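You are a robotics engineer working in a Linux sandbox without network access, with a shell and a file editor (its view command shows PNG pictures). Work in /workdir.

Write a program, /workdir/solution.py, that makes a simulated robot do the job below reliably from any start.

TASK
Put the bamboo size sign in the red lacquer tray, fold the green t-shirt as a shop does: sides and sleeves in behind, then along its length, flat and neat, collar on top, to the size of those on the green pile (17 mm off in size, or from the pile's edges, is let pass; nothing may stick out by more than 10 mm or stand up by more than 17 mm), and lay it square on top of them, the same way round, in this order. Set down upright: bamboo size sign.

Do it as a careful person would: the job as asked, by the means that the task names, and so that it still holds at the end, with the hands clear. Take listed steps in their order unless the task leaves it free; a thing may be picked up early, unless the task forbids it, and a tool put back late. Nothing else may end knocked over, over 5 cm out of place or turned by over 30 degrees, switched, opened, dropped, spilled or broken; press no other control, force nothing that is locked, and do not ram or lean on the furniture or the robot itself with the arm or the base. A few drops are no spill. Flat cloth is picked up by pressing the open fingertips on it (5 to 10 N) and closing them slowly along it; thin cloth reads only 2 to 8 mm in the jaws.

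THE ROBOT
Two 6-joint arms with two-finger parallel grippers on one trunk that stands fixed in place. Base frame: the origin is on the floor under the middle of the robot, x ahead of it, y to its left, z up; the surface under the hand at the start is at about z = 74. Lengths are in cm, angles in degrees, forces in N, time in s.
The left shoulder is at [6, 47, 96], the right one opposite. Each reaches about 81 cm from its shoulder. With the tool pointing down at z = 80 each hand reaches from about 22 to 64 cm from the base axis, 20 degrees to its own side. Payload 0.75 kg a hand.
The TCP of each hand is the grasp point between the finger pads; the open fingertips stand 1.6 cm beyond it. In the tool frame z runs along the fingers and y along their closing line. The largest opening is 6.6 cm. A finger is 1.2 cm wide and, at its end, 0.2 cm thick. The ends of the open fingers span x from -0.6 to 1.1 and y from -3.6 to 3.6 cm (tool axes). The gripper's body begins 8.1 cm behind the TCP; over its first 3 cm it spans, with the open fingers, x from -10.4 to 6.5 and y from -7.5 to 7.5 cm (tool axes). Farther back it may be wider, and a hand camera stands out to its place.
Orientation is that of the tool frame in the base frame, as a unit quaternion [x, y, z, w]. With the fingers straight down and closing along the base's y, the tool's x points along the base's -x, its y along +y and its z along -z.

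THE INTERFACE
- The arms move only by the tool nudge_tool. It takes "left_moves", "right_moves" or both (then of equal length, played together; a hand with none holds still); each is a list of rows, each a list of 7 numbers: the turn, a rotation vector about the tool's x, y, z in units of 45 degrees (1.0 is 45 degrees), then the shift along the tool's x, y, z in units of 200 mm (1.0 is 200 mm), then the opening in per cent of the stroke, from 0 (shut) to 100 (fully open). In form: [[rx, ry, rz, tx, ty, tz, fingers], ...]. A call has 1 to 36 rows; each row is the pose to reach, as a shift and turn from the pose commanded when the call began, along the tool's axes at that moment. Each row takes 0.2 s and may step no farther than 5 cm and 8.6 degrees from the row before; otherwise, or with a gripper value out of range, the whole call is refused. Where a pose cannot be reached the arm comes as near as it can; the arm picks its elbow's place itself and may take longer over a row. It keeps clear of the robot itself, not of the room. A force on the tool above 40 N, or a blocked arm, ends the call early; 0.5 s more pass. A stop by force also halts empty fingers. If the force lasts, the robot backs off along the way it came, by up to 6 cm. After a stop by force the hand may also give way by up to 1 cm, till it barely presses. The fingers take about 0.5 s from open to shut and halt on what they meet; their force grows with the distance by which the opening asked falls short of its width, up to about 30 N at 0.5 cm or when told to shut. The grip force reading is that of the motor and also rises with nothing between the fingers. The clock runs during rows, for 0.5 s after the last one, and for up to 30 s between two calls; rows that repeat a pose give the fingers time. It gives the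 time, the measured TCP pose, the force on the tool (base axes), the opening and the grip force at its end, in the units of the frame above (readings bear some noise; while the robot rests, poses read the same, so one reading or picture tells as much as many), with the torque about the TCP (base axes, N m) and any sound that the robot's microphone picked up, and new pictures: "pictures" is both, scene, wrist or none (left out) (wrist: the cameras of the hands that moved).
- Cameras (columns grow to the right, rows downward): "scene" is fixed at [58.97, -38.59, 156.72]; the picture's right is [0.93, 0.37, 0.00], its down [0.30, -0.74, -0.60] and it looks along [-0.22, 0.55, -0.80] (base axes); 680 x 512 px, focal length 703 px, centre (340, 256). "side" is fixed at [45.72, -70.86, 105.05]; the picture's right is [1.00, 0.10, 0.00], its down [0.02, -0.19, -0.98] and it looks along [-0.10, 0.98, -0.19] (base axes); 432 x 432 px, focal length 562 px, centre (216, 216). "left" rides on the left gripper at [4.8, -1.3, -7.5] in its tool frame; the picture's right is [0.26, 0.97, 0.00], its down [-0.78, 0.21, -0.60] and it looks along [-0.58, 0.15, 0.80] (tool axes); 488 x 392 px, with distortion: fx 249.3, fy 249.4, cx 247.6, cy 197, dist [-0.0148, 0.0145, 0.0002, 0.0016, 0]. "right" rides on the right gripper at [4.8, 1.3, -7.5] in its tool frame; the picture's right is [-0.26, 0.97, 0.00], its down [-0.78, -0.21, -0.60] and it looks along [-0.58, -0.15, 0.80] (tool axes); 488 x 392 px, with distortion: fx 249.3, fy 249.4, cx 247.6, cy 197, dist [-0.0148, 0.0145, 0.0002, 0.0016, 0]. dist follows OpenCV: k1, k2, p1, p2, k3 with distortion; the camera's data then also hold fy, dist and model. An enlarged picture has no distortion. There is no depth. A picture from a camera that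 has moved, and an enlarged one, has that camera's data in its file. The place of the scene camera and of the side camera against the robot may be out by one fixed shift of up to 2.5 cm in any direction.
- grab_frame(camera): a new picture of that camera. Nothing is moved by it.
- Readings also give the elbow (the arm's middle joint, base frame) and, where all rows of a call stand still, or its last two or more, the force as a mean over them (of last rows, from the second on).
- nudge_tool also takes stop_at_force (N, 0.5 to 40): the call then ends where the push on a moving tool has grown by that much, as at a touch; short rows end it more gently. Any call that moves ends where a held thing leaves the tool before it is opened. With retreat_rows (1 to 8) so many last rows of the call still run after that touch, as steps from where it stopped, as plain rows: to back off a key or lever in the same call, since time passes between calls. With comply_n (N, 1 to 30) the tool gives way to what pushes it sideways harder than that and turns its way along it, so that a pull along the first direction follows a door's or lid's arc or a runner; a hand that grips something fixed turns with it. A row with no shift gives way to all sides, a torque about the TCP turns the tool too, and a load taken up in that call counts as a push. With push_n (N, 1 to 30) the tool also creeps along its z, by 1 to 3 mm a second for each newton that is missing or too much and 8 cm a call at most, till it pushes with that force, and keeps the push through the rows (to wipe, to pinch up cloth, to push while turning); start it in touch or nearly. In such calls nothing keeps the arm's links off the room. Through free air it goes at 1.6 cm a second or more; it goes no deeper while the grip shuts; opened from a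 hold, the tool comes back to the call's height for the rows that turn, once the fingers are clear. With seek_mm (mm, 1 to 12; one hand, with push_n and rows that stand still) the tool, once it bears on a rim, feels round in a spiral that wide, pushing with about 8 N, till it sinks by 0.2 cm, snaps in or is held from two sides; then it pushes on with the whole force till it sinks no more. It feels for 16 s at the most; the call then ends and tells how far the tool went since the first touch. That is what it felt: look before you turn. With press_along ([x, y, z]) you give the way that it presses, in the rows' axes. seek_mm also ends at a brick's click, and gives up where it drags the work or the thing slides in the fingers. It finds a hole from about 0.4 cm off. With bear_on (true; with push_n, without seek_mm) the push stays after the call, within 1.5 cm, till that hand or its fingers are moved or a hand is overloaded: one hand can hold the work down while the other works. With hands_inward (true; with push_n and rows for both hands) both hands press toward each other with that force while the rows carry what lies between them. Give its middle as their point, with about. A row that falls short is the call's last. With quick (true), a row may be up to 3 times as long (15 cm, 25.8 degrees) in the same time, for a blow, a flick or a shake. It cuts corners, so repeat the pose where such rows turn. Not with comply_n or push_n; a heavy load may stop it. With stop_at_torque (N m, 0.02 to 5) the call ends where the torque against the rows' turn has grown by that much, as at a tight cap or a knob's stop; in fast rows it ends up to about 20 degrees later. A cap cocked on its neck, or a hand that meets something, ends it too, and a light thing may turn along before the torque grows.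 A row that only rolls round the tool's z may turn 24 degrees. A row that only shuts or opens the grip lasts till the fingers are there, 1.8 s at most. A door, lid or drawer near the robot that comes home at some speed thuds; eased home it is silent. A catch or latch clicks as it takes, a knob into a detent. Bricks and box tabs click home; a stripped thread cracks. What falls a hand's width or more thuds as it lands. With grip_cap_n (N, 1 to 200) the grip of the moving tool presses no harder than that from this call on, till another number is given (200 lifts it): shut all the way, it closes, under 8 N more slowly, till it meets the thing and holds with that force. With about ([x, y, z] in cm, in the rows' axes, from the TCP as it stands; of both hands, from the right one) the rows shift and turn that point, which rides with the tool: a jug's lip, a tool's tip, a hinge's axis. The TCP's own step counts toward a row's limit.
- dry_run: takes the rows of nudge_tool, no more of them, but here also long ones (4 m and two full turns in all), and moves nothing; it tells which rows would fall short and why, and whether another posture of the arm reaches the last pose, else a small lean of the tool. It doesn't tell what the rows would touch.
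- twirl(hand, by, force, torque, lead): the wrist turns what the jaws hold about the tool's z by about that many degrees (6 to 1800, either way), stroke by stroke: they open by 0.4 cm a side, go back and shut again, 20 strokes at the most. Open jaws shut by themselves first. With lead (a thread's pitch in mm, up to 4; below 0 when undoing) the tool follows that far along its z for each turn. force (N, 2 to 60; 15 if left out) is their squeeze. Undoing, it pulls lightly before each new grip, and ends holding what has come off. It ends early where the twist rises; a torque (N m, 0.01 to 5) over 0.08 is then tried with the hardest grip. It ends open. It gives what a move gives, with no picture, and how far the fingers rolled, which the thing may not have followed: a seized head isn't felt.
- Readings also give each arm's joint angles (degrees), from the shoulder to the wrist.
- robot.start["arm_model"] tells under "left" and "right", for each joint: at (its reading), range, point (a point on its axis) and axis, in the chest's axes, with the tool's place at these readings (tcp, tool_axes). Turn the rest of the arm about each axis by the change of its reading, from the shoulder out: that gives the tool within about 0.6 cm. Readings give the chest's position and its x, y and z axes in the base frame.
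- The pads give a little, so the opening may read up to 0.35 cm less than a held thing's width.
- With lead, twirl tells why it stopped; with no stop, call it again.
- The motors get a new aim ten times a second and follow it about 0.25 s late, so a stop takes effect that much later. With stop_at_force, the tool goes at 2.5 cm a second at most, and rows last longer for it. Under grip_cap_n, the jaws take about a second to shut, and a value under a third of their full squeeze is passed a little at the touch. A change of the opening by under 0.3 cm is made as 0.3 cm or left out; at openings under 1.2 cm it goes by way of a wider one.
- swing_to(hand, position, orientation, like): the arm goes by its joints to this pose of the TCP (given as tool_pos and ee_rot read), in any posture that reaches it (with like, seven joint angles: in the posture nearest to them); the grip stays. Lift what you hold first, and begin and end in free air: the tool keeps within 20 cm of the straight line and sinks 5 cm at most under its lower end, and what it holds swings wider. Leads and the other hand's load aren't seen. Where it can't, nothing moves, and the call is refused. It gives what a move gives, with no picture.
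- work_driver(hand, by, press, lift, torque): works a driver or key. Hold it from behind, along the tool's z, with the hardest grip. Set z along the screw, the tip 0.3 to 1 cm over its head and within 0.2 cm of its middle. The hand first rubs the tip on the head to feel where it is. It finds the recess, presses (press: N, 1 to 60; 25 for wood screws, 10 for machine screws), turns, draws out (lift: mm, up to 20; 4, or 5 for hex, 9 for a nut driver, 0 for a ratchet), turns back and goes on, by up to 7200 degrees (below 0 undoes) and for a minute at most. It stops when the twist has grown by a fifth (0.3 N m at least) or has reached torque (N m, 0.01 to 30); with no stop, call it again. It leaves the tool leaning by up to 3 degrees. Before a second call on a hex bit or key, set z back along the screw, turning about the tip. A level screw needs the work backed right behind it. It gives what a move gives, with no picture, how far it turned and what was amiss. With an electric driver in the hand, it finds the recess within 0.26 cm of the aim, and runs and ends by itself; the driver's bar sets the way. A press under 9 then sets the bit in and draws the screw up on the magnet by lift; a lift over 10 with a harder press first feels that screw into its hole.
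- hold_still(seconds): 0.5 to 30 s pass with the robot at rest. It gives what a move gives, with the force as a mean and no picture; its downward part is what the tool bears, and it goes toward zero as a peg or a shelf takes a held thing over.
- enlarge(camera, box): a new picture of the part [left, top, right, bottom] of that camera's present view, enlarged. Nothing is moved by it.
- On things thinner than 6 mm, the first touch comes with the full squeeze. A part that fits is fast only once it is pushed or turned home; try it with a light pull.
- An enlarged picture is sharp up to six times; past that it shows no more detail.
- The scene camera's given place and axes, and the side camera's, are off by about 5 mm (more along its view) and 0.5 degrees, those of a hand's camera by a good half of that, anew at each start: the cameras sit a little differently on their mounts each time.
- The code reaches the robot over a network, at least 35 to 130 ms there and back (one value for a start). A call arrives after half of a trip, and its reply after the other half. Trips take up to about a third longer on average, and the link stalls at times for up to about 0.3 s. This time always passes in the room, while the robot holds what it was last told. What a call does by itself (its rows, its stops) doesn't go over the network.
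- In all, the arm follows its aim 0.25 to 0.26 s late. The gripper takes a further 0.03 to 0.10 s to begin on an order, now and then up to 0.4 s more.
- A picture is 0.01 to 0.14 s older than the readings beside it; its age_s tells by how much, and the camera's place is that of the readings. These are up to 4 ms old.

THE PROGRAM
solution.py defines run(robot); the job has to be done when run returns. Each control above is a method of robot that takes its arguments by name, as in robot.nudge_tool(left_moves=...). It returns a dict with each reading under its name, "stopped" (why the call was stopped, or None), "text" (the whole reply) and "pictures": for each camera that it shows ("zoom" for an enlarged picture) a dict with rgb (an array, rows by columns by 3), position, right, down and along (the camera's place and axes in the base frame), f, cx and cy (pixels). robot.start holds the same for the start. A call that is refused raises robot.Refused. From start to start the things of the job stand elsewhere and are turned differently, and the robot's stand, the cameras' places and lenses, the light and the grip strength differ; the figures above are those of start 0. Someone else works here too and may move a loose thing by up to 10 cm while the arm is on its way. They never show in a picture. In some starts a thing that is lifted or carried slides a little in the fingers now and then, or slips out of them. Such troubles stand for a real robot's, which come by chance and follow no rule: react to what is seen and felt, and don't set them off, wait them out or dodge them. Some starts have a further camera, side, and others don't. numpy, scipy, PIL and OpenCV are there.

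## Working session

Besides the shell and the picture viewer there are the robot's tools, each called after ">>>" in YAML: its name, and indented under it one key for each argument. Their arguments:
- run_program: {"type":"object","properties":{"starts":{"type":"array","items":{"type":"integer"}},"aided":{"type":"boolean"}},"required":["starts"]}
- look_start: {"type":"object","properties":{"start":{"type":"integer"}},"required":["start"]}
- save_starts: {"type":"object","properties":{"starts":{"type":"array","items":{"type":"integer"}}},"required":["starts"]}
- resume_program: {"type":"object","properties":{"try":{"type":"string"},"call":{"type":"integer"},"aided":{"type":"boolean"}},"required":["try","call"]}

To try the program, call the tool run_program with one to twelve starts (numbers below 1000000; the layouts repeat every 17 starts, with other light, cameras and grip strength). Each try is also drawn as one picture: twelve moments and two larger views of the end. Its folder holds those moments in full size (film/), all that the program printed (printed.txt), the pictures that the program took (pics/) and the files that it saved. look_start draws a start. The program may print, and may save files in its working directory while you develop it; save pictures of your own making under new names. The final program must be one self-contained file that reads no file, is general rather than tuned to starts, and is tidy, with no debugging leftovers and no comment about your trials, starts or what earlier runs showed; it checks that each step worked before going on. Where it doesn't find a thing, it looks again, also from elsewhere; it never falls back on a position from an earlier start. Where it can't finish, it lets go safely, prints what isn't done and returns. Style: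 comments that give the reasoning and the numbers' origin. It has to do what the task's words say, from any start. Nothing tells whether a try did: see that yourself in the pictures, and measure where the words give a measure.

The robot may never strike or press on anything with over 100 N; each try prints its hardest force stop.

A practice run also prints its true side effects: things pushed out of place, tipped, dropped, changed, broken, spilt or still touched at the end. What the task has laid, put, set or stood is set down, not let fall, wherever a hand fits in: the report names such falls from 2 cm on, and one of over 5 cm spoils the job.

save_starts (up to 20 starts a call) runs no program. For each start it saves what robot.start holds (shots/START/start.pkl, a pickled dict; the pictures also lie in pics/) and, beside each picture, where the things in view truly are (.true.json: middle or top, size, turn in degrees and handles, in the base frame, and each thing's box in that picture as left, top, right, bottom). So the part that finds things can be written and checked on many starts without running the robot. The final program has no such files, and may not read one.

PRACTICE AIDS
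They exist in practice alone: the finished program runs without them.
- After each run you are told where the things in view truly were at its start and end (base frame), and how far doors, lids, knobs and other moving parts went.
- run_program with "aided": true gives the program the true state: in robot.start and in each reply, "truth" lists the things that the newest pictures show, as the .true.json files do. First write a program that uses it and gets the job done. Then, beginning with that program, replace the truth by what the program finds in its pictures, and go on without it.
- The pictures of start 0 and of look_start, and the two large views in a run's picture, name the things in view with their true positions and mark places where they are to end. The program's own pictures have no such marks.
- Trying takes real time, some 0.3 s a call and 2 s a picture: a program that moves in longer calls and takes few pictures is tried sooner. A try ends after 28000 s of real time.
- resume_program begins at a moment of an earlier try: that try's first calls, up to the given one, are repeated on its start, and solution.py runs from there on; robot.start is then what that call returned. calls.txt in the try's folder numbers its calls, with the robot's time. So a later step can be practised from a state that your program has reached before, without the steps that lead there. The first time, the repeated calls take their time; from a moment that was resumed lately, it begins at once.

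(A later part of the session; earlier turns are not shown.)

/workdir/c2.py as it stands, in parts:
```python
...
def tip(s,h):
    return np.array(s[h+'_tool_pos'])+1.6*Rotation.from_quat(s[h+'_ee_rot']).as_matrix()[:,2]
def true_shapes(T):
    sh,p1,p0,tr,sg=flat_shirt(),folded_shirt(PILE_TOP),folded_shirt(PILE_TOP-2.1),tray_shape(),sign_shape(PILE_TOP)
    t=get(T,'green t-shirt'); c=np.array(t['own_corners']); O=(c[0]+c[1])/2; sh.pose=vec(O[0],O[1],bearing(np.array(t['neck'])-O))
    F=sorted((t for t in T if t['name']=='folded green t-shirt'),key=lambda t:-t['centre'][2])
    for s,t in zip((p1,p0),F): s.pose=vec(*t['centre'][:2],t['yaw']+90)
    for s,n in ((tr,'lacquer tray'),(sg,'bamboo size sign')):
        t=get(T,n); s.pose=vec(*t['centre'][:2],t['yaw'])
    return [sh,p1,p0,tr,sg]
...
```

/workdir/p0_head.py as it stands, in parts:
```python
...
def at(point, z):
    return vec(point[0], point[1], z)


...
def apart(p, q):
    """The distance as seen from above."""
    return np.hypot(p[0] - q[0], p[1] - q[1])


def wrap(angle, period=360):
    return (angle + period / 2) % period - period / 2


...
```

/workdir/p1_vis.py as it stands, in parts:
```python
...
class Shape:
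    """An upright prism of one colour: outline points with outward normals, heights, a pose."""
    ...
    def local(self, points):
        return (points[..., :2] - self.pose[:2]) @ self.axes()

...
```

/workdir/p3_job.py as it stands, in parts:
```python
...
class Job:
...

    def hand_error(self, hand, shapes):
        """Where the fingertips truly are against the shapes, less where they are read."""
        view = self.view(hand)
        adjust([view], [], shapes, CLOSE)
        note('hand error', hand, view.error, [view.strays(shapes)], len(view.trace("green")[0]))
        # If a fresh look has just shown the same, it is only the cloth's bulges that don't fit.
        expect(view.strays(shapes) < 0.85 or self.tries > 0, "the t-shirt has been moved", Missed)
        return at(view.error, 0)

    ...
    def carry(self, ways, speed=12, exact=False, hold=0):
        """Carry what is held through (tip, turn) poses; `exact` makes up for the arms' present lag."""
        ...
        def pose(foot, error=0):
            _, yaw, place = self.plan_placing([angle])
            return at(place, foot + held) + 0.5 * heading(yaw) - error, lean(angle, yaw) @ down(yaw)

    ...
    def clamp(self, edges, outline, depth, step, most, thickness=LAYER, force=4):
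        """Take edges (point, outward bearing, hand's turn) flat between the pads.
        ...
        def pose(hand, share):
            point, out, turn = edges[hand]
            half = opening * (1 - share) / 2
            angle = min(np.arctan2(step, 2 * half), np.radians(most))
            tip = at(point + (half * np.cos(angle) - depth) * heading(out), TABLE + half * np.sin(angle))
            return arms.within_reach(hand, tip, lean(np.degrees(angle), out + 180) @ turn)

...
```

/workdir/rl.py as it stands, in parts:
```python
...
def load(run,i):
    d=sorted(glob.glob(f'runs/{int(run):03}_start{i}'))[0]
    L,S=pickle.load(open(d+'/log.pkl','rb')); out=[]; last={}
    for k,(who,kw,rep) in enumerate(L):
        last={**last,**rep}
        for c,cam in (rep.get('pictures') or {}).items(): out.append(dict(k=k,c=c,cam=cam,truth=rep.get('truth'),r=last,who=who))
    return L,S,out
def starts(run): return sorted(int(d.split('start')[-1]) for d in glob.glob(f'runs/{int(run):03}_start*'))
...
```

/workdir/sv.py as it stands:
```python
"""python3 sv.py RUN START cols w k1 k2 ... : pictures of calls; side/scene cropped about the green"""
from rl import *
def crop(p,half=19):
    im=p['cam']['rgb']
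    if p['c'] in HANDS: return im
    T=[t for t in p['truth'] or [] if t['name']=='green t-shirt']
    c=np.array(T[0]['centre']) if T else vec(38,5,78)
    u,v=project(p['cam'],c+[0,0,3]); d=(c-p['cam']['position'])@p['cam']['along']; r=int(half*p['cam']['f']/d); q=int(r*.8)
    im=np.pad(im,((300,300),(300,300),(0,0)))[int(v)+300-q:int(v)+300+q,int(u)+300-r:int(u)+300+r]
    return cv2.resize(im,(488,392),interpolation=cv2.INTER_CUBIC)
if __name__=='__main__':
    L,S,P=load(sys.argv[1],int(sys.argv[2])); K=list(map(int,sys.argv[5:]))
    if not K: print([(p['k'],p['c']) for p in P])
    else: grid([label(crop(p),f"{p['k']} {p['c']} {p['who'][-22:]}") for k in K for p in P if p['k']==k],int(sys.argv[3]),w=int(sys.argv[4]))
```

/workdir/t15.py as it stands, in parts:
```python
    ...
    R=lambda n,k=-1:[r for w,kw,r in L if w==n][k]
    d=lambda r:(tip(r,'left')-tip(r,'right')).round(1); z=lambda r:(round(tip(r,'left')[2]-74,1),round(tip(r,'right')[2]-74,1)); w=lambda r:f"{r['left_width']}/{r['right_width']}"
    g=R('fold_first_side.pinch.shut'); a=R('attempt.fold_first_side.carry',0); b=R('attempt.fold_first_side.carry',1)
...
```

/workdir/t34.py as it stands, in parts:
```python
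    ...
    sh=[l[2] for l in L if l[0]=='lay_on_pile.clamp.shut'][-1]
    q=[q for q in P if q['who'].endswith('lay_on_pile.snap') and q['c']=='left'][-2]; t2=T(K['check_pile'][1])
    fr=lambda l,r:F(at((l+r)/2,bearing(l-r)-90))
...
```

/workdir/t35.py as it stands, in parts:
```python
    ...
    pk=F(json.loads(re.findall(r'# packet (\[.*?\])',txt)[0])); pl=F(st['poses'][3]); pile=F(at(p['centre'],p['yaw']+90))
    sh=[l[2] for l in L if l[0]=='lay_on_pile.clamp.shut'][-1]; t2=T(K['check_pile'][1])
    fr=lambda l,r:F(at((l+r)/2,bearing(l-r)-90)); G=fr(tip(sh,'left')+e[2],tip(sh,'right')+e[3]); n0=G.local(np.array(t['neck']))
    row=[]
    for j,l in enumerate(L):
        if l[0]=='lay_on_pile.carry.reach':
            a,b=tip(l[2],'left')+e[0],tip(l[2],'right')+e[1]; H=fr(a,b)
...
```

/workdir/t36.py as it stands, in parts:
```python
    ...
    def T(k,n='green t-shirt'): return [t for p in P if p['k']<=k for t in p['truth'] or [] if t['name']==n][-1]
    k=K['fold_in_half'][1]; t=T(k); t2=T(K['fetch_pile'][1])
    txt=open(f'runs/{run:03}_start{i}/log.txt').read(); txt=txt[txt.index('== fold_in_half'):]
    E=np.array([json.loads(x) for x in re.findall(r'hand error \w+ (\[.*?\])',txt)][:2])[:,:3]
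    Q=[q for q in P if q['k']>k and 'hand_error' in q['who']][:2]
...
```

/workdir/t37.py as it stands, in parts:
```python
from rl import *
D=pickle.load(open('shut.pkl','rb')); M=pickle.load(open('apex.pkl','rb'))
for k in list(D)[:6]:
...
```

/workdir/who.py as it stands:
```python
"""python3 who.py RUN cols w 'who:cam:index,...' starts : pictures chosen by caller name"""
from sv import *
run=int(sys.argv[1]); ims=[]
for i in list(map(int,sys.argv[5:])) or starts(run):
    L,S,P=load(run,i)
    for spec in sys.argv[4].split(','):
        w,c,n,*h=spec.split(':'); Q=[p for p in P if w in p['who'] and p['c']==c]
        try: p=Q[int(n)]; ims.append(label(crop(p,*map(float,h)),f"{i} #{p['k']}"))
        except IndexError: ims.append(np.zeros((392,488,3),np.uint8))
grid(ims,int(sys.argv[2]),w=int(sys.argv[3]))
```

```bash
cd /workdir; cp p3_job.py old/p3_job_019.py; python3 fin.py 19; python3 t36.py 19; python3 t34.py 19; python3 ends.py 19 4 lay_on_pile.look:left:0; grep -h "# mount" runs/019*/log.txt | tr '\n' ' '
```

```text
408 FL[ 9.8 10. ] FR[ 9.  -8.1] NL[-10.7   9.9] NR[-12.1  -7.1] neck[10.2  0.1] ctr[-1.8  1.1] yaw -1 top 3.3 grip  hem 0.3/0.62
409 FL[ 8.8 10.8] FR[11.1 -7.6] NL[-11.6   8. ] NR[-9.7 -8.4] neck[11.   1.1] ctr[-1.3  0.5] yaw 5 top 3.5 grip  hem 0.29/0.29
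410 FL[10.3  9.1] FR[10.5 -7.9] NL[-9.1  9.6] NR[-11.4  -7.8] neck[ 9.9 -2.4] ctr[-1.1  0.4] yaw -1 top 3.3 grip  hem 0.35/0.35
411 FL[ 8.4 10. ] FR[10.3 -7.7] NL[-11.   8.] NR[-10.8  -8.3] neck[10.  -0.9] ctr[-1.5  0.2] yaw 4 top 3.5 grip  hem 0.48/0.35
412 FL[9.4 9.3] FR[ 8.5 -7.1] NL[-11.2   9.2] NR[-11.2  -8.9] neck[8.7 1.8] ctr[-2.   0.5] yaw 3 top 3.5 grip  hem 0.31/0.37
413 FL[8.8 9.8] FR[ 8.2 -8.1] NL[-11.4   8. ] NR[-10.9  -9.5] neck[9.8 0.9] ctr[-2.  -0.1] yaw 5 top 3.8 grip  hem 0.35/0.35
416 FL[10.1  6.6] FR[10.2 -9.2] NL[-9.5  8.4] NR[-11.6  -8.7] neck[ 9.6 -3.4] ctr[-1.6 -1. ] yaw -3 top 3.3 grip  hem 0.29/0.29
418 FL[9.  8.4] FR[11.2 -7.9] NL[-10.6   7.5] NR[-11.5  -9. ] neck[ 9.8 -2.5] ctr[-1.6 -0.7] yaw 3 top 3.4 grip  hem 0.36/0.35
420 FL[ 8.6 10.1] FR[ 9.1 -8.9] NL[-11.1   8.5] NR[-12.   -8.5] neck[ 9.5 -1.7] ctr[-2.   0.5] yaw 2 top 3.3 grip  hem 0.32/0.44
422 FL[9.  8.2] FR[ 8.6 -8.5] NL[-11.6   8.4] NR[-12.5  -8.7] neck[ 8.9 -0.8] ctr[-2.5  0.1] yaw 0 top 3.4 grip  hem 0.57/0.34
423 FL[9.1 8.7] FR[ 8.5 -7.5] NL[-10.6   9.2] NR[-12.4  -8.6] neck[ 8.8 -0.4] ctr[-2.6  0.2] yaw 1 top 3.3 grip  hem 0.43/0.4
424 FL[ 9.8 10.5] FR[ 9.7 -8.4] NL[-10.4   8.9] NR[-11.1  -9. ] neck[10.5  0.7] ctr[-1.3  0.4] yaw 3 top 3.3 grip  hem 0.34/0.27
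  # mount left [0.05, 0.06, 0.0]   # mount right [-0.2, -0.07, 0.0]   # mount left [0.18, -0.06, 0.0]   # mount right [0.04, -0.2, 0.0]   # mount left [0.02, -0.02, 0.0]   # mount right [0.22, -0.14, 0.0]   # mount left [-0.26, -0.15, 0.0]   # mount right [-0.3, -0.0, 0.0]   # mount left [-0.38, 0.54, 0.0]   # mount right [0.34, -0.21, 0.0]   # mount left [-0.0, 0.54, 0.0]   # mount right [-0.2, -0.33, 0.0]   # mount left [0.26, -0.13, 0.0]   # mount right [-0.25, 0.14, -0.0]   # mount left [-0.22, -0.01, 0.0]   # mount right [-0.32, -0.23, 0.0]   # mount left [0.05, -0.2, 0.0]   # mount right [-0.61, -0.28, 0.0]   # mount left [0.0, 0.2, 0.0]   # mount right [-0.44, 0.23, 0.0]   # mount left [0.01, -0.28, 0.0]   # mount right [-0.08, -0.42, -0.0]   # mount left [-0.3, 0.36, 0.0]   # mount right [-0.28, 0.01, 0.0] Traceback (most recent call last):
  File "/workdir/t36.py", line 16, in <module>
    sh=[l[2] for l in L if l[0]=='fold_in_half.clamp.shut'][-1]; g=np.array([st.local(tip(sh,h)+e[j]) for j,h in enumerate(HANDS)])
       ~~~~~~~~~~~~~~~~~~~~~~~~~~~~~~~~~~~~~~~~~~~~~~~~~~~~^^^^
IndexError: list index out of range
Traceback (most recent call last):
  File "/workdir/t34.py", line 16, in <module>
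    sh=[l[2] for l in L if l[0]=='lay_on_pile.clamp.shut'][-1]
       ~~~~~~~~~~~~~~~~~~~~~~~~~~~~~~~~~~~~~~~~~~~~~~~~~~~^^^^
IndexError: list index out of range
```

View /workdir/v/a.jpg

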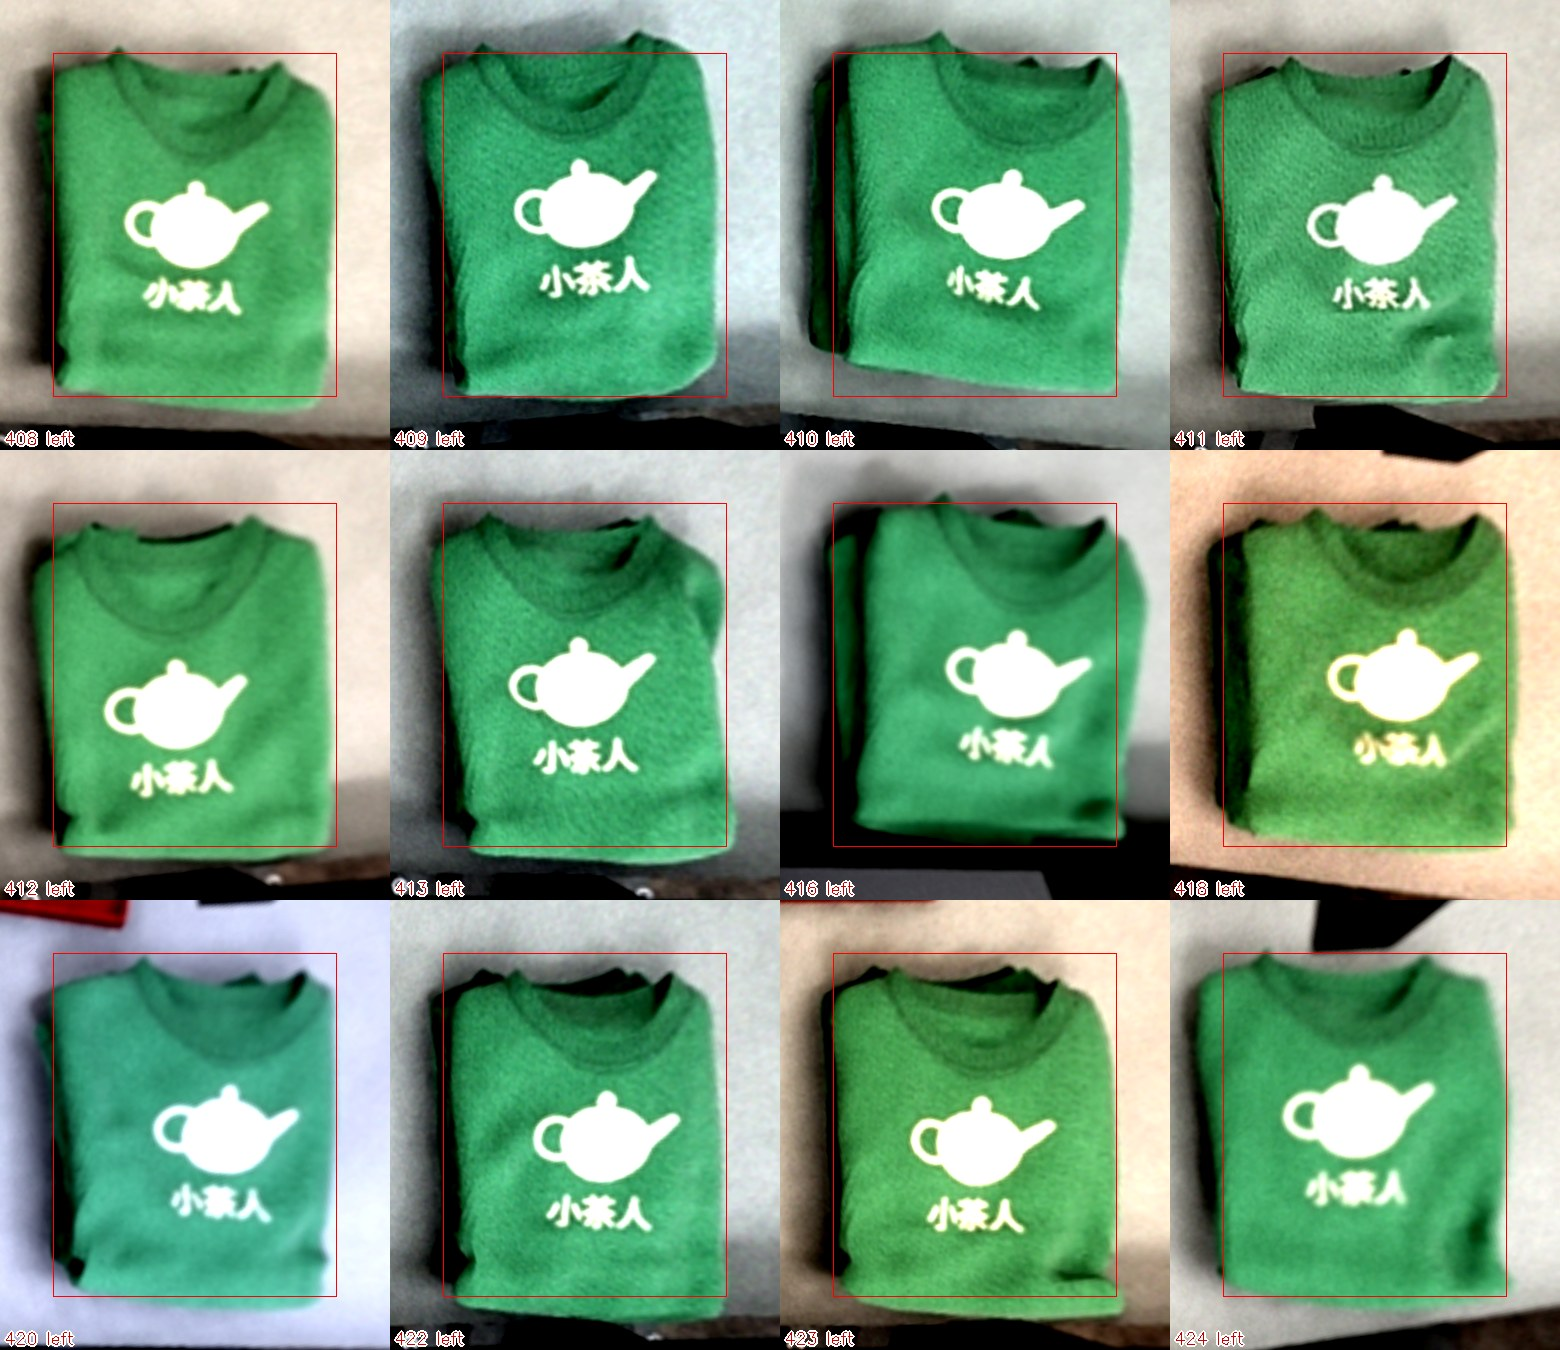

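```bash
cd /workdir && cat > e9.py <<'E'
import re
for f in ('t34.py','t35.py','t31.py'):
    s=open(f).read(); s=s.replace("l[0]=='lay_on_pile.clamp.shut'","l[0].endswith('clamp.shut')"); open(f,'w').write(s)
s=open('t36.py').read(); s=s.replace("[l[2] for l in L if l[0]=='fold_in_half.clamp.shut']","[l[2] for l in L[:K['fetch_pile'][1]] if l[0].endswith('clamp.shut')]"); open('t36.py','w').write(s)
s=open('t34.py').read(); s=s.replace("and q['c']=='left'][-2]","and q['c']=='left'][-2]").replace("t2=T(K['check_pile'][1])\n","t2=T(K['check_pile'][1])\n    if 'MISSED' in txt: continue\n"); open('t34.py','w').write(s)
E
python3 e9.py; python3 t36.py 19; python3 t34.py 19; python3 t35.py 19 2>/dev/null; grep -n -B8 -A3 MISSED runs/019_start411/log.txt | cut -c1-220
```

```text
408 grip depth 2.6 skew -0.4 aside  0.1 | land -4.4 skew  0.5 aside -0.1 | scissor -2.0 hem past neck -1.1 len 20.9
409 grip depth 2.6 skew -0.4 aside -0.2 | land -4.2 skew  0.4 aside -0.3 | scissor -0.4 hem past neck -1.9 len 20.9
410 grip depth 3.0 skew  0.2 aside  0.1 | land -4.8 skew -0.2 aside -0.0 | scissor  0.1 hem past neck -0.1 len 20.3
411 grip depth 3.0 skew -0.8 aside -0.0 | land -4.6 skew  0.7 aside -0.1 | scissor  2.0 hem past neck -3.0 len 20.2
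412 grip depth 2.6 skew -0.0 aside  0.4 | land -4.4 skew  0.1 aside  0.4 | scissor  0.2 hem past neck  2.1 len 19.2
413 grip depth 3.1 skew -0.1 aside  0.1 | land -4.6 skew -0.1 aside  0.1 | scissor -0.3 hem past neck -0.8 len 20.6
416 grip depth 2.7 skew  0.3 aside  0.6 | land -4.2 skew -0.6 aside  0.4 | scissor  0.2 hem past neck -0.9 len 20.5
418 grip depth 2.6 skew  0.2 aside  0.5 | land -4.1 skew -0.2 aside  0.5 | scissor -0.3 hem past neck  0.2 len 20.4
420 grip depth 2.8 skew  0.2 aside  0.2 | land -4.7 skew -0.4 aside -0.5 | scissor -1.4 hem past neck -0.3 len 20.1
422 grip depth 3.1 skew -0.2 aside  0.2 | land -4.6 skew  0.2 aside  0.3 | scissor -0.2 hem past neck -0.7 len 20.8
423 grip depth 2.6 skew -0.4 aside  0.1 | land -4.6 skew  0.2 aside  0.2 | scissor  0.0 hem past neck  0.1 len 20.0
424 grip depth 3.0 skew -0.2 aside -0.3 | land -4.7 skew  0.0 aside  0.0 | scissor  0.5 hem past neck -1.1 len 20.4
[ 2.8  -0.13  0.14 -4.51  0.05  0.07 -0.11 -0.63 20.36] [0.2  0.32 0.26 0.23 0.36 0.28 0.94 1.19 0.43]
[0.   1.73] 0.85
[-0.23  2.23 -2.19 -3.2 ] 0.74
[19.42  0.33] 0.43
none [ 0.27  0.49 -0.3 ] [0.45 0.56 1.45] last12 [ 0.27  0.49 -0.3 ] [0.45 0.56 1.45]
raw [ 0.35  0.14 -0.39] [0.6  0.44 1.39] last12 [ 0.35  0.14 -0.39] [0.6  0.44 1.39]
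corrected [ 0.35  0.14 -0.39] [0.6  0.44 1.39] last12 [ 0.35  0.14 -0.39] [0.6  0.44 1.39]
mean [ 0.44  0.16 -0.13] [0.67 0.44 1.61] last12 [ 0.44  0.16 -0.13] [0.67 0.44 1.61]
half [ 0.39  0.15 -0.26] [0.63 0.44 1.48] last12 [ 0.39  0.15 -0.26] [0.63 0.44 1.48]
408 -0.4 -4  1.8  0.8 |  0.1 -2 -0.1  nan | -0.2 -3  0.8 -1.1 | -0.1 -1 -0.0 -0.4 |  0.0  0  0.0 -0.6
409 -0.0 -2  0.5  1.1 | -0.1  2 -0.2  nan | -0.2 -0  1.0  0.9 | -0.2  3  1.0  2.6 |  0.0  0  0.0  2.1
410 -0.6 -3 -0.5 -5.0 | -0.4 -5  0.3  nan | -0.6 -5  0.1 -3.2 | -0.4 -3 -0.0 -3.0 |  0.0  0  0.0 -3.2
411 -0.2  3  0.8  3.4 |  0.2 -0 -0.8  nan | -0.1  1  0.1  2.1 |  0.0  4 -0.6  2.4 |  0.0  0  0.0  1.8
412 -0.2 -2 -0.2  0.9 | -0.0 -1 -0.4  nan | -0.1 -1 -0.2  1.2 | -0.1 -0 -0.3  1.6 |  0.0  0  0.0  1.3
413 -0.6 -0  1.2  0.7 | -0.4 -1 -0.4  nan | -0.5 -1  0.5  0.2 | -0.3  2 -0.6  1.5 |  0.0  0  0.0  1.0
416 -0.3 -1  0.4 -1.7 | -0.0 -2  0.3  nan | -0.2 -2  0.3 -1.6 | -0.3 -0  0.7 -1.6 |  0.0  0  0.0 -3.1
418 -0.5 -4  2.5  nan | -0.4 -3  0.4 -2.4 | -0.2 -4 -0.2  nan | -0.5 -3  0.8 -2.4 | -0.3  1  0.3 -1.5 |  0.0  0  0.0 -2.0
420 -0.6 -2  1.7 -0.4 | -0.1 -4 -0.0  nan | -0.3 -3  0.6 -1.5 | -0.5  0  0.9 -1.0 |  0.0  0  0.0 -1.8
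422 -0.5 -2  0.4 -0.8 | -0.5 -3  0.0  nan | -0.5 -2  0.3 -0.8 | -0.2 -1 -0.0 -0.9 |  0.0  0  0.0 -1.4
423 -0.3 -3 -0.6 -1.6 | -0.2 -6 -0.4  nan | -0.4 -4 -0.2 -1.6 | -0.1 -2 -1.0 -1.2 |  0.0  0  0.0 -1.6
424 -0.0 -2  0.7 -0.0 |  0.2  1 -0.5  nan |  0.2 -0 -0.5  0.6 | -0.0 -1 -0.1  0.7 |  0.0  0  0.0  0.4
x y z yaw dz neck
[[ 12.21 -24.07  21.8   -0.49  -0.24    nan   2.63   1.48   0.23   5.25
    0.49    nan]
 [ 14.25  -0.78  17.61  -1.72   0.25    nan   0.19   0.45   0.26   2.99
    0.66    nan]
 [ 14.24  -0.33  15.54  -1.6    0.56  -0.23   0.12   0.21   0.34   1.66
    0.76   2.03]
 [ -1.41  -0.1    7.17  -2.02  -0.2     nan   0.23   0.23   0.32   2.32
    0.33    nan]
 [ -2.67  -0.27   4.22  -1.78   0.26  -0.43   0.14   0.22   0.23   1.68
    0.42   1.49]
 [ -7.28  -0.19   2.21  -0.1   -0.     0.07   0.14   0.16   0.31   1.93
    0.62   1.72]
 [  0.     0.     0.     0.     0.    -0.46   0.     0.     0.     0.
    0.     1.82]]
61-[48] pinch.press.shift t=60.0 | r [35.4, -25.4, 74.2] F=[-2, 0, 12] w=4.39 g=0
62-[49] fold_first_side.pinch.shut t=62.4 | r [35.7, -25.4, 74.2] F=[-1, -1, 12] w=0.23 g=20
63-[50] fold_first_side.pinch.shut t=63.1 | r [35.7, -25.4, 74.2] F=[-1, 0, 12] w=0.23 g=20
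64-[51] attempt.fold_first_side.pinch t=64.1 | r [35.5, -25.3, 74.2] F=[-3, -1, 16] w=4.28 g=0
65-[52] fold_first_side.pinch.shift t=65.1 | r [34.9, -25.8, 76.4] F=[3, 2, -4] w=4.39 g=0
66-[53] pinch.press.shift t=68.7 | r [35.4, -25.5, 74.2] F=[-2, -2, 12] w=4.35 g=0
67-[54] fold_first_side.pinch.shut t=71.0 | r [35.7, -25.5, 74.2] F=[-1, -2, 12] w=0.21 g=33
68-[55] fold_first_side.pinch.shut t=71.8 | r [35.7, -25.5, 74.2] F=[-1, -1, 13] w=0.21 g=33
69:  # MISSED the jaws haven't got it
70-[56] attempt.put_back t=72.8 | l [34.9, 8.0, 74.4] F=[0, 0, 10] w=2.76 g=0 | r [35.5, -25.4, 74.2] F=[-4, -1, 17] w=2.62 g=0
71-[57] attempt.put_back.shift t=74.2 | l [34.2, 9.1, 81.2] F=[-1, 1, -4] w=2.78 g=0 | r [34.4, -26.1, 81.5] F=[-1, 0, -4] w=2.71 g=0
72-[58] attempt.look.travel t=76.3 | l [30.8, 38.9, 115.6] F=[-2, -1, -5] w=6.6 g=0 | r [39.9, -37.2, 113.7] F=[-7, -2, -5] w=6.6 g=0
```

View /workdir/runs/019_start416/film.png

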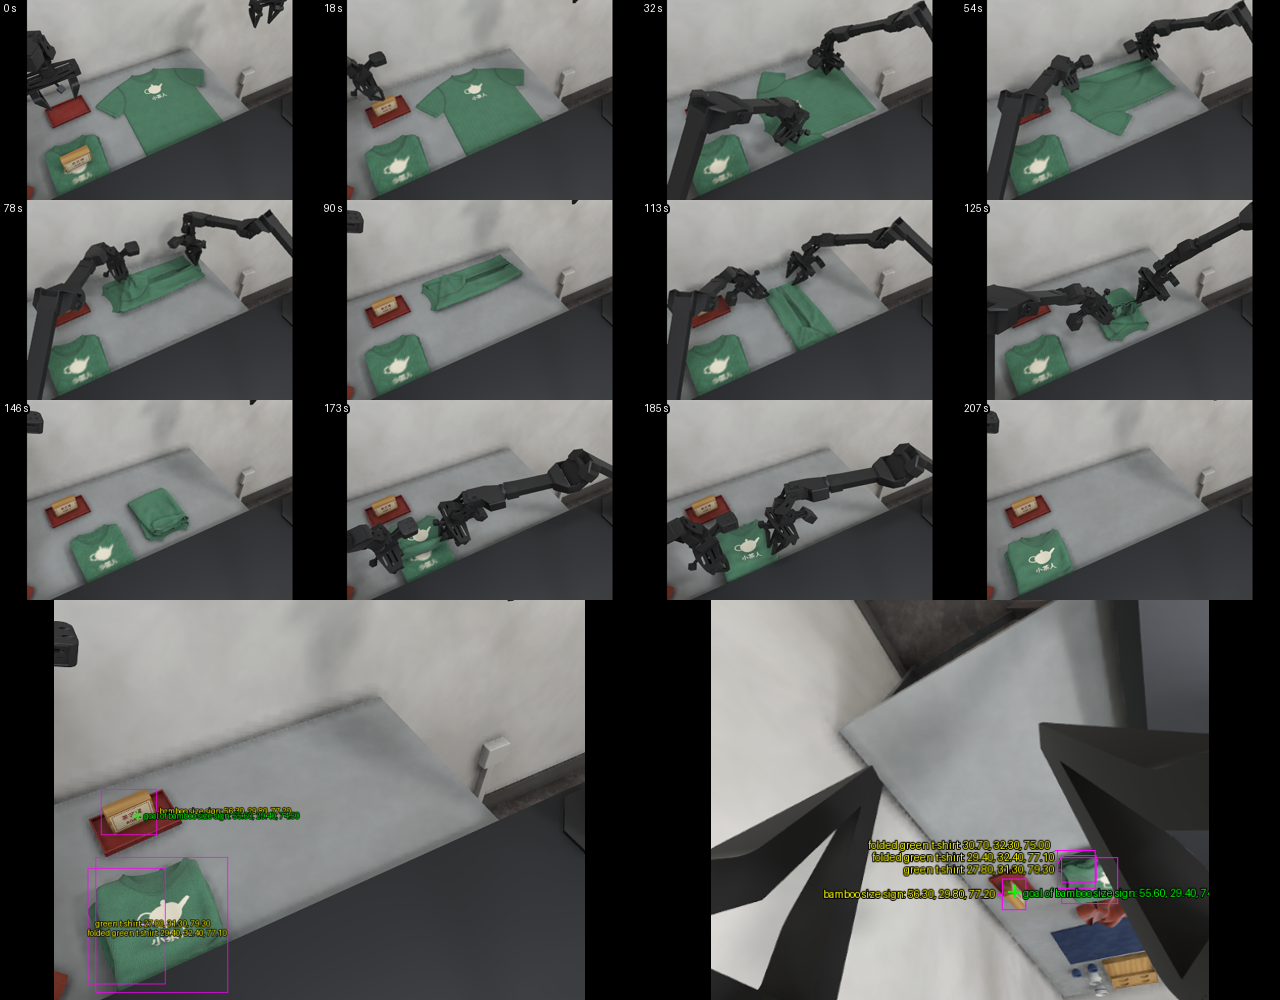

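```bash
cd /workdir && grep -n platform mock.py | head; for s in 408 409 410 411 412 413 416 418 420 422 423 424; do echo $s $(sed -n '/== lay_on_pile/,$p' runs/019_start$s/log.txt | grep -E "# packet|# grips" | tr '\n' ' ') $(sed -n '/== lay_on_pile/,$p' runs/019_start$s/log.txt | grep clamp.shut | tail -1 | grep -o "w=[0-9.]*"); done; python3 who.py 19 4 400 'lay_on_pile.snap:side:0:16,lay_on_pile.snap:scene:0:18,clamp_far_end.clamp.snap:left:-1,clamp_far_end.clamp.snap:right:-1' 409 410 411 416 418
```

```text
32:            b=B[h]; s.low(h[0]+' table',b[:,2].min()-74); s.low(h[0]+' wall',s.wall-b[:,0].max()); s.low(h[0]+' platform',np.maximum(b[:,0]-17.5,b[:,2]-83.3).min())
408 # packet [48.71, 0.18, 181.14] [9.09, 8.98] [8.99, 8.92] [0.03, -0.04] [20.7, 0.08] # grips [4.38, -6.0] [4.28, 5.88] w=0.76 w=0.87
409 # packet [49.27, -3.21, 177.43] [9.04, 8.56] [9.06, 9.02] [-0.21, 0.21] [22.11, 0.21] # grips [4.04, -5.59] [4.51, 5.42] w=0.85 w=0.7
410 # packet [48.74, -0.76, 177.75] [8.98, 8.59] [9.0, 9.19] [-0.27, 0.26] [22.2, 0.46] # grips [4.82, -5.48] [4.3, 5.9] w=0.77 w=0.81
411 # packet [48.41, -2.27, 174.4] [8.99, 8.37] [8.97, 9.42] [-0.49, 0.5] [20.95, -0.04] # grips [3.89, -5.74] [4.84, 5.25] w=0.74 w=0.81
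412 # packet [47.49, 1.48, 183.33] [9.09, 9.2] [9.25, 9.25] [-0.0, -0.0] [21.0, 0.03] # grips [4.05, -6.09] [4.47, 5.74] w=0.9 w=0.81
413 # packet [49.39, -1.87, 176.04] [9.1, 9.05] [9.05, 8.84] [0.09, -0.09] [21.38, 0.13] # grips [4.04, -5.56] [4.52, 5.82] w=0.78 w=0.82
416 # packet [49.06, -1.54, 182.46] [8.32, 8.94] [8.36, 9.3] [-0.15, 0.15] [21.72, -0.19] # grips [4.49, -5.69] [4.51, 5.55] w=0.8 w=0.95
418 # packet [47.57, -0.25, 181.96] [8.79, 8.9] [8.82, 8.76] [0.07, -0.07] [20.72, 0.26] # grips [4.47, -5.65] [4.39, 5.95] w=0.78 w=0.76
420 # packet [47.92, 0.11, 182.43] [8.65, 8.69] [8.7, 8.85] [-0.07, 0.07] [20.47, 0.09] # grips [4.34, -5.97] [4.22, 6.27] w=0.8 w=0.84
422 # packet [48.64, 0.18, 179.54] [9.09, 8.63] [8.99, 9.39] [-0.34, 0.34] [21.26, -0.07] # grips [4.19, -5.75] [4.24, 6.12] w=0.83 w=0.78
423 # packet [48.02, 0.86, 182.37] [8.94, 9.45] [8.94, 9.83] [-0.19, 0.19] [21.22, 0.1] # grips [4.29, -6.14] [4.08, 6.08] w=0.94 w=0.94
424 # packet [49.59, 0.5, 181.32] [9.37, 8.9] [9.34, 9.65] [-0.44, 0.45] [22.07, 0.33] # grips [4.34, -5.94] [4.63, 5.34] w=0.68 w=0.72
```

View /workdir/v/a.jpg

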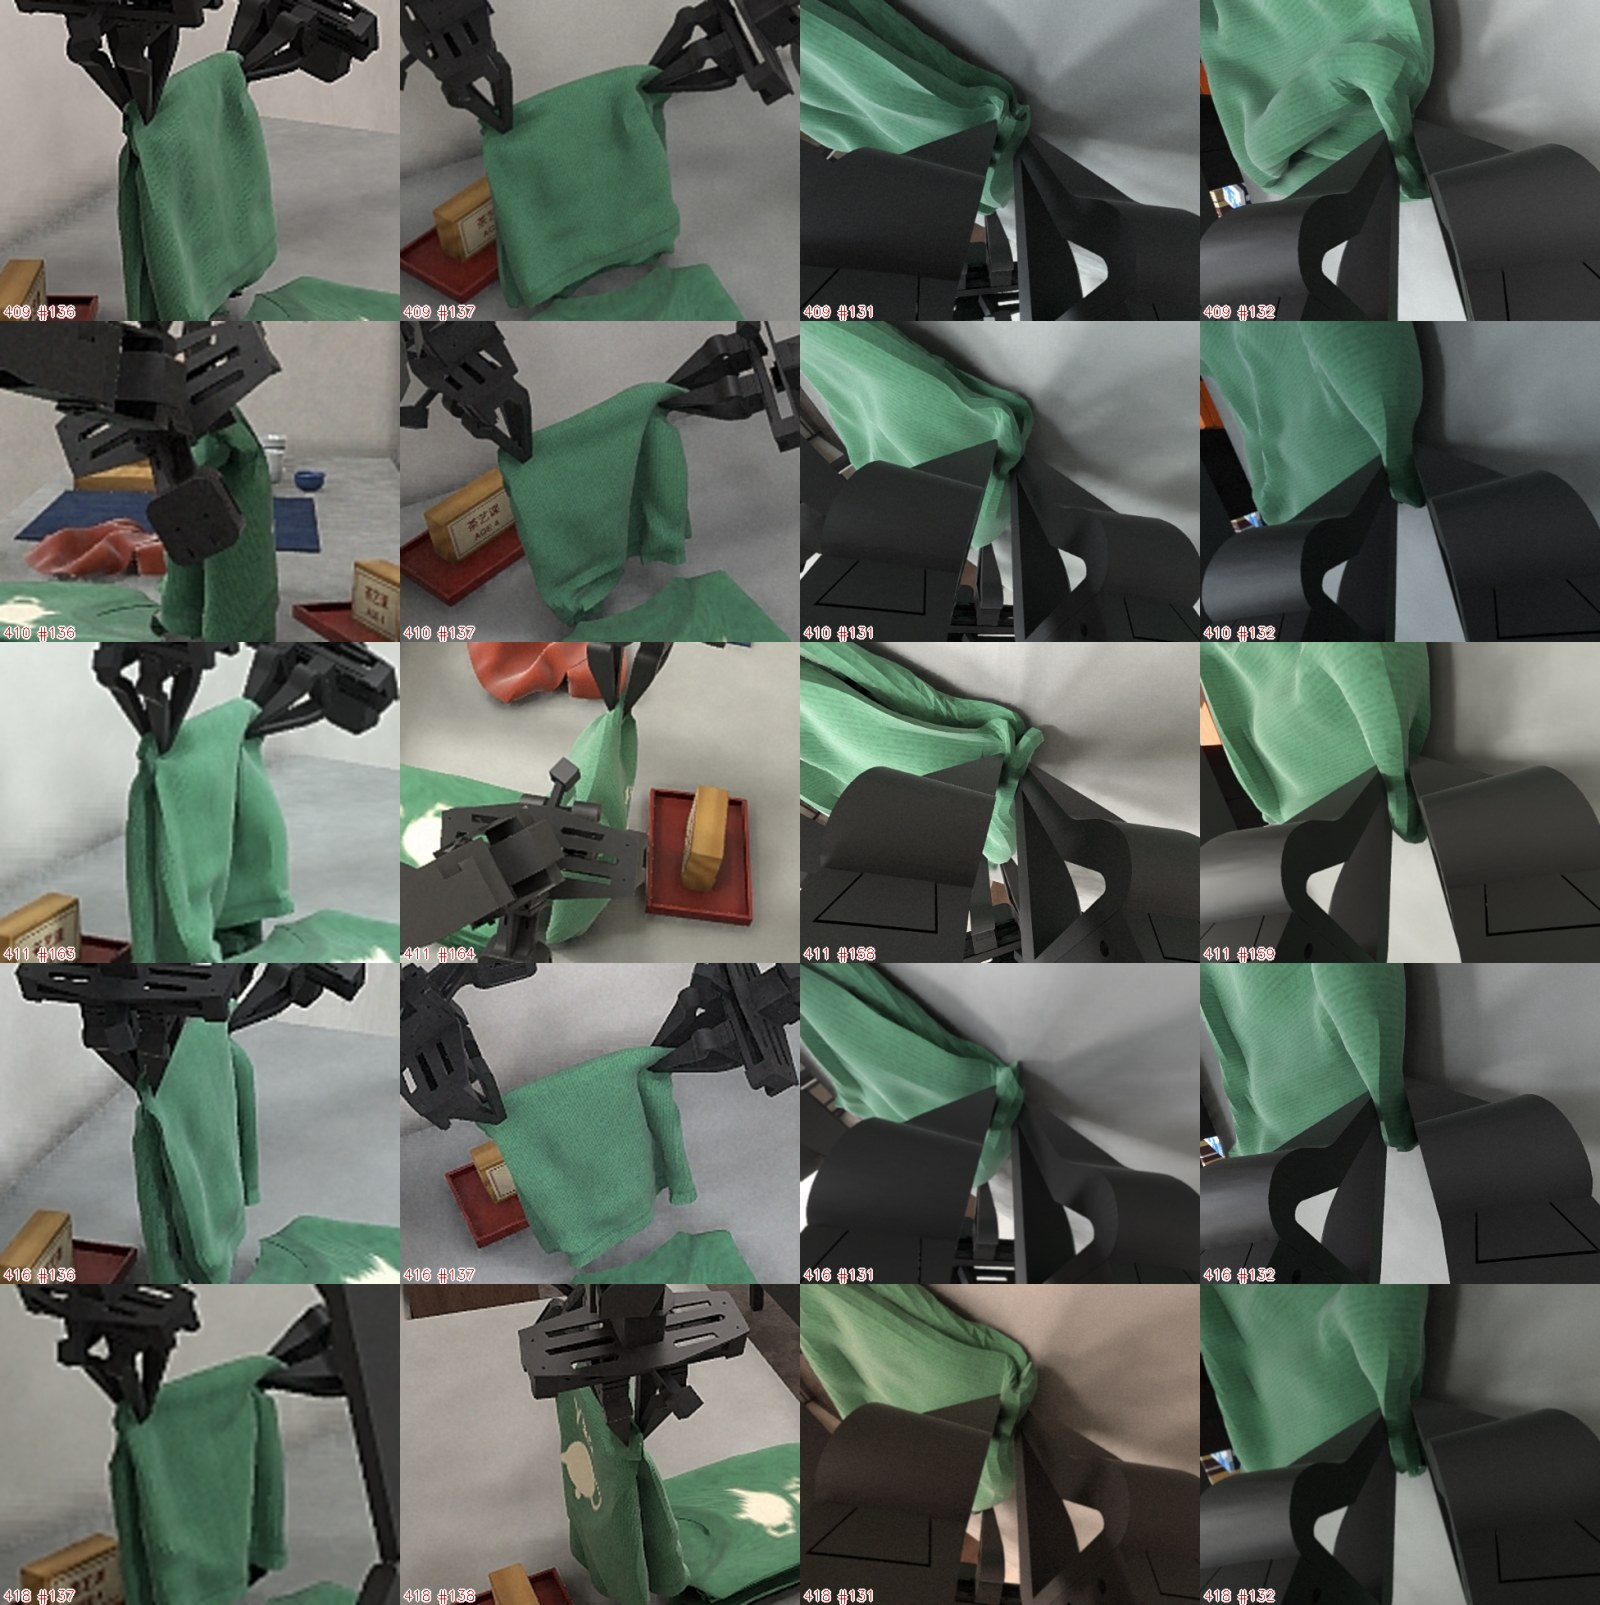

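```bash
cd /workdir && cat > t38.py <<'E'
from rl import *
import re,json,itertools
M=pickle.load(open('apex.pkl','rb')); R=[]
for run in map(int,sys.argv[1:]):
  for i in starts(run):
    L,S,P=load(run,i); K={s[0]:s for s in S}
    if 'check_pile' not in K: continue
    def T(k,n='green t-shirt'): return [t for p in P if p['k']<=k for t in p['truth'] or [] if t['name']==n and (n[0]=='g' or t['centre'][2]>76)][-1]
    k=K['lay_on_pile'][1]; st=K['lay_on_pile'][2]; p=T(k,'folded green t-shirt'); t=T(k)
    txt=open(f'runs/{run:03}_start{i}/log.txt').read(); txt=txt[txt.index('== lay_on_pile'):]
    if 'MISSED' in txt: continue
    E=np.array([json.loads(x) for x in re.findall(r'hand error \w+ (\[.*?\])',txt)][:4]); Ea=E[:,3:]; E=E[:,:3]
    Q=[q for q in P if q['k']>k and 'hand_error' in q['who']][:4]
    e=E+(np.array([Rotation.from_quat(q['r'][q['c']+'_ee_rot']).as_matrix()@at(M[run,i,q['c']][0,:2]-(.85,0),0) for q in Q]) if run<19 else 0)
    F=lambda pose:Shape('green',np.zeros((1,2)),0,[0],pose)
    m=[json.loads(x) for x in re.findall(r'\[.*?\]',re.findall(r'# packet (.*)',txt)[0])]
    pk=F(m[0]); pl=F(st['poses'][3]); pile=F(at(p['centre'],p['yaw']+90))
    ks=[j for j,l in enumerate(L) if l[0].endswith('clamp.shut') and j>k]; sh=L[ks[-1]][2]; pr=L[ks[0]-1][2]; t2=T(K['check_pile'][1])
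    cs=[l[2] for l in L if l[0]=='lay_on_pile.carry.reach']; A=cs[-2]
    dx=lambda r,f:(f.local(tip(r,'left'))-f.local(tip(r,'right')))[0]; my=lambda r,f:(f.local(tip(r,'left'))+f.local(tip(r,'right')))/2
    c=pile.local(np.array(t2['corners'])); o=np.argsort(c[:,0]); n=pile.local(np.array(t2['neck'])); n0=pk.local(np.array(t['neck']))
    dip=[r for r in cs if abs(my(r,pl)[0]-14.2)<1 and tip(r,'left')[2]<95][-1]
    R.append(dict(i=i,neck=n[1]+n0[1],far=c[o[2:],1].mean(),near=c[o[:2],1].mean(),ctr=pile.local(np.array(t2['centre']))[1],nearx=c[o[:2],0].mean(),neckx=n[0],len=n0[0],
      press=dx(pr,pk),shut=dx(sh,pk),eg=-(e[2]-e[3])[0],H=-dx(A,pl),eh=-(e[0]-e[1])[0],slant=m[3][1]-m[3][0],pkyaw=pk.yaw-180,plyaw=pl.yaw,plx=pl.pose[0],plerr=wrap(pl.yaw-pile.yaw),
      gy=my(sh,pk)[1],egy=-e[2:,1].mean(),Hy=my(A,pl)[1],ehy=e[:2,1].mean(),dz=(tip(dip,'left')-tip(dip,'right'))[2],gap=apart(tip(sh,'left'),tip(sh,'right')),gapH=apart(tip(A,'left'),tip(A,'right')),
      gx=my(sh,pk)[0],px=my(pr,pk)[0],egx=-e[2:,0].mean(),Hx=my(cs[-1],pl)[0],ehx=e[:2,0].mean(),dw=sh['left_width']-sh['right_width'],run=run))
pickle.dump(R,open('lay.pkl','wb'))
E
cat > t39.py <<'E'
import pickle,itertools,numpy as np,sys
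R=pickle.load(open('lay.pkl','rb')); D={k:np.array([r[k] for r in R],float) for k in R[0]}
ks='i neck far near press shut eg H eh slant pkyaw plyaw plx plerr dz gap gapH'.split(); print(*('%6s'%k for k in ks))
for r in R: print(*('%6.1f'%r[k] for k in ks))
def fit(y,ks):
    A=np.column_stack([np.ones(len(R)),*[D[k] for k in ks]]); c=np.linalg.lstsq(A,D[y],rcond=None)[0]; h=np.diag(A@np.linalg.pinv(A)); return np.sqrt((((D[y]-A@c)/(1-h))**2).mean()).round(2),ks,c.round(2).tolist()
X='press shut eg H eh slant pkyaw plyaw plx plerr gy egy Hy ehy dz gap gapH dw'.split()
for y,X in (('neck',X),('far',X),('near',X),('nearx','gx px egx Hx ehx len plx'.split()),('neckx','gx px egx Hx ehx len plx'.split())):
    print(y,D[y].mean().round(2),D[y].std().round(2))
    for n in (1,2,3,4): print('  ',*sorted(fit(y,k) for k in itertools.combinations(X,n))[0])
E
python3 t38.py 18 19 && python3 t39.py
```

```text
     i   neck    far   near  press   shut     eg      H     eh  slant  pkyaw  plyaw    plx  plerr     dz    gap   gapH
 306.0   -0.1    1.8    0.4   -0.0   -0.4    0.1   -0.0   -0.1    0.2   -0.3    1.7   33.4    0.7    1.3   11.1   12.8
 309.0   -0.1    1.0   -1.3   -0.2   -0.8   -0.1   -0.8    0.5    0.1   -0.7   -3.3   33.1    0.7    0.7   10.3   11.3
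 311.0    2.4    1.1   -0.7    0.8    0.8    0.1    0.8    0.0    0.3   -1.0    1.9   32.2   -0.1    0.4   11.8   12.6
 312.0    1.2    1.6    0.1    0.4    0.0    0.5   -0.0    0.3    0.5    0.0    3.9   34.1   -0.1    0.5   10.6   11.9
 313.0    1.1   -0.0   -0.1    0.5    0.5    0.5    1.0   -0.6    0.7    2.6  -11.8   31.9    0.2    1.2   11.3   12.9
 314.0   -0.0    0.7    0.1   -0.1    0.0   -0.3   -0.0   -0.5    0.4    1.1   -0.6   30.6   -0.6    0.4   10.1   12.5
 315.0    1.2    2.6    1.0    0.4    0.5   -0.4   -0.6   -0.1    0.4   -1.2   -5.0   33.1   -0.0    1.0   11.0   12.6
 316.0    1.6    1.2    0.0    0.3    0.3    0.0    0.4   -0.4    0.3   -0.9    6.5   38.2    0.5    0.6   11.6   14.3
 317.0    0.4    1.2   -0.0   -0.2   -0.5    0.5    0.4   -0.0    0.3   -0.5   -4.3   31.9   -0.3    0.4   11.0   11.7
 318.0    1.5    2.0    0.6    0.4    0.7   -0.2    0.2   -0.0    0.1   -0.1   -1.1   39.0   -1.1    0.6   11.7   12.9
 319.0    1.4    1.7    1.1    0.7    0.5   -0.1   -0.5    0.5    0.7    2.5   -0.8   33.2    0.2    1.0   11.6   12.6
 322.0   -0.7    0.4   -0.5   -0.4   -0.4    0.2    0.2   -0.4    0.3   -3.1   -8.8   37.6    0.2    0.3   11.7   12.8
 408.0   -0.5    0.7    1.1   -0.0   -0.1    0.2   -1.0    0.2   -0.1    1.1    1.3   33.5   -0.7    1.4   10.8   13.1
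 409.0    1.3    1.4   -0.1   -0.6   -0.8    0.3    0.4   -0.5    0.4   -2.6   -4.4   33.1   -0.4    0.3   10.5   12.5
 410.0   -2.3    0.2    0.2   -0.3    0.3    0.2   -0.9   -0.1    0.5   -2.2    5.5   34.9   -0.5   -0.5   11.3   12.5
 411.0    0.1    1.1    0.1   -0.2   -0.9   -0.2   -0.3    0.4    1.0   -5.6   -3.0   33.0   -0.0    1.0   10.2   10.2
 412.0    0.6    1.1    0.1   -0.0   -0.4    0.1   -0.8    0.5    0.0    3.3   -4.6   32.3    0.4    0.0   10.8   12.1
 413.0    0.4    0.5   -0.8   -0.1   -0.5   -0.0   -0.2    0.1   -0.2   -4.0    1.3   32.9    0.3    1.1   10.7   12.4
 416.0   -3.2   -2.1   -0.1   -0.1   -0.1   -0.0   -0.5    0.2    0.3    2.5    1.2   30.6    0.2    0.1   12.2   13.3
 418.0   -1.8    0.1   -0.6    0.0    0.2   -0.1   -0.3   -0.3   -0.1    2.0    7.0   38.2   -0.0   -0.4   10.6   13.3
 420.0   -1.5    0.5    0.0    0.2    0.3   -0.1   -0.6   -0.1    0.1    2.4   -0.3   39.4   -0.3    1.0   10.9   12.5
 422.0   -1.3   -0.3   -0.2   -0.2   -0.5    0.4   -0.8    0.4    0.7   -0.5   -0.3   32.4    0.7   -0.0   11.6   12.1
 423.0   -1.3    0.3   -0.0    0.0    0.1    0.1   -0.9    0.0    0.4    2.4    0.4   32.8    0.4   -0.2   12.0   12.9
 424.0   -0.3    1.0   -0.1   -0.5   -0.8    0.5    0.1   -0.2    0.9    1.3   -7.6   37.7    0.4    1.1   11.3   13.5
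neck 0.01 1.36
   1.19 ('H',) [0.3, 1.45]
   1.08 ('H', 'eh') [0.46, 2.13, 1.93]
   0.96 ('press', 'shut', 'H') [-0.01, 3.59, -1.75, 1.09]
   0.95 ('press', 'shut', 'H', 'plerr') [-0.06, 4.14, -2.3, 1.01, -0.66]
far 0.83 0.91
   0.9 ('dz',) [0.42, 0.74]
   0.86 ('gy', 'Hy') [0.91, 1.53, 1.56]
   0.81 ('H', 'gy', 'Hy') [1.13, 0.78, 2.23, 1.79]
   0.76 ('H', 'gy', 'Hy', 'gap') [7.16, 0.87, 2.32, 1.65, -0.54]
near 0.02 0.56
   0.56 ('plerr',) [0.04, -0.49]
   0.55 ('plerr', 'dz') [-0.15, -0.49, 0.35]
   0.53 ('H', 'plerr', 'dz') [-0.27, -0.35, -0.54, 0.44]
   0.51 ('H', 'plerr', 'dz', 'gap') [-4.04, -0.41, -0.62, 0.53, 0.33]
nearx -10.9 0.6
   0.57 ('Hx',) [-7.7, 0.45]
   0.44 ('egx', 'Hx') [-5.65, -1.55, 0.78]
   0.37 ('egx', 'Hx', 'ehx') [-4.46, -1.21, 0.96, 0.84]
   0.38 ('egx', 'Hx', 'ehx', 'len') [-5.42, -1.13, 1.0, 0.87, 0.06]
neckx 9.55 0.63
   0.53 ('len',) [-1.7, 0.54]
   0.46 ('Hx', 'len') [-4.42, 0.67, 0.9]
   0.41 ('Hx', 'ehx', 'len') [-2.37, 0.89, 0.83, 0.87]
   0.42 ('egx', 'Hx', 'ehx', 'len') [-2.44, 0.02, 0.89, 0.84, 0.88]
```

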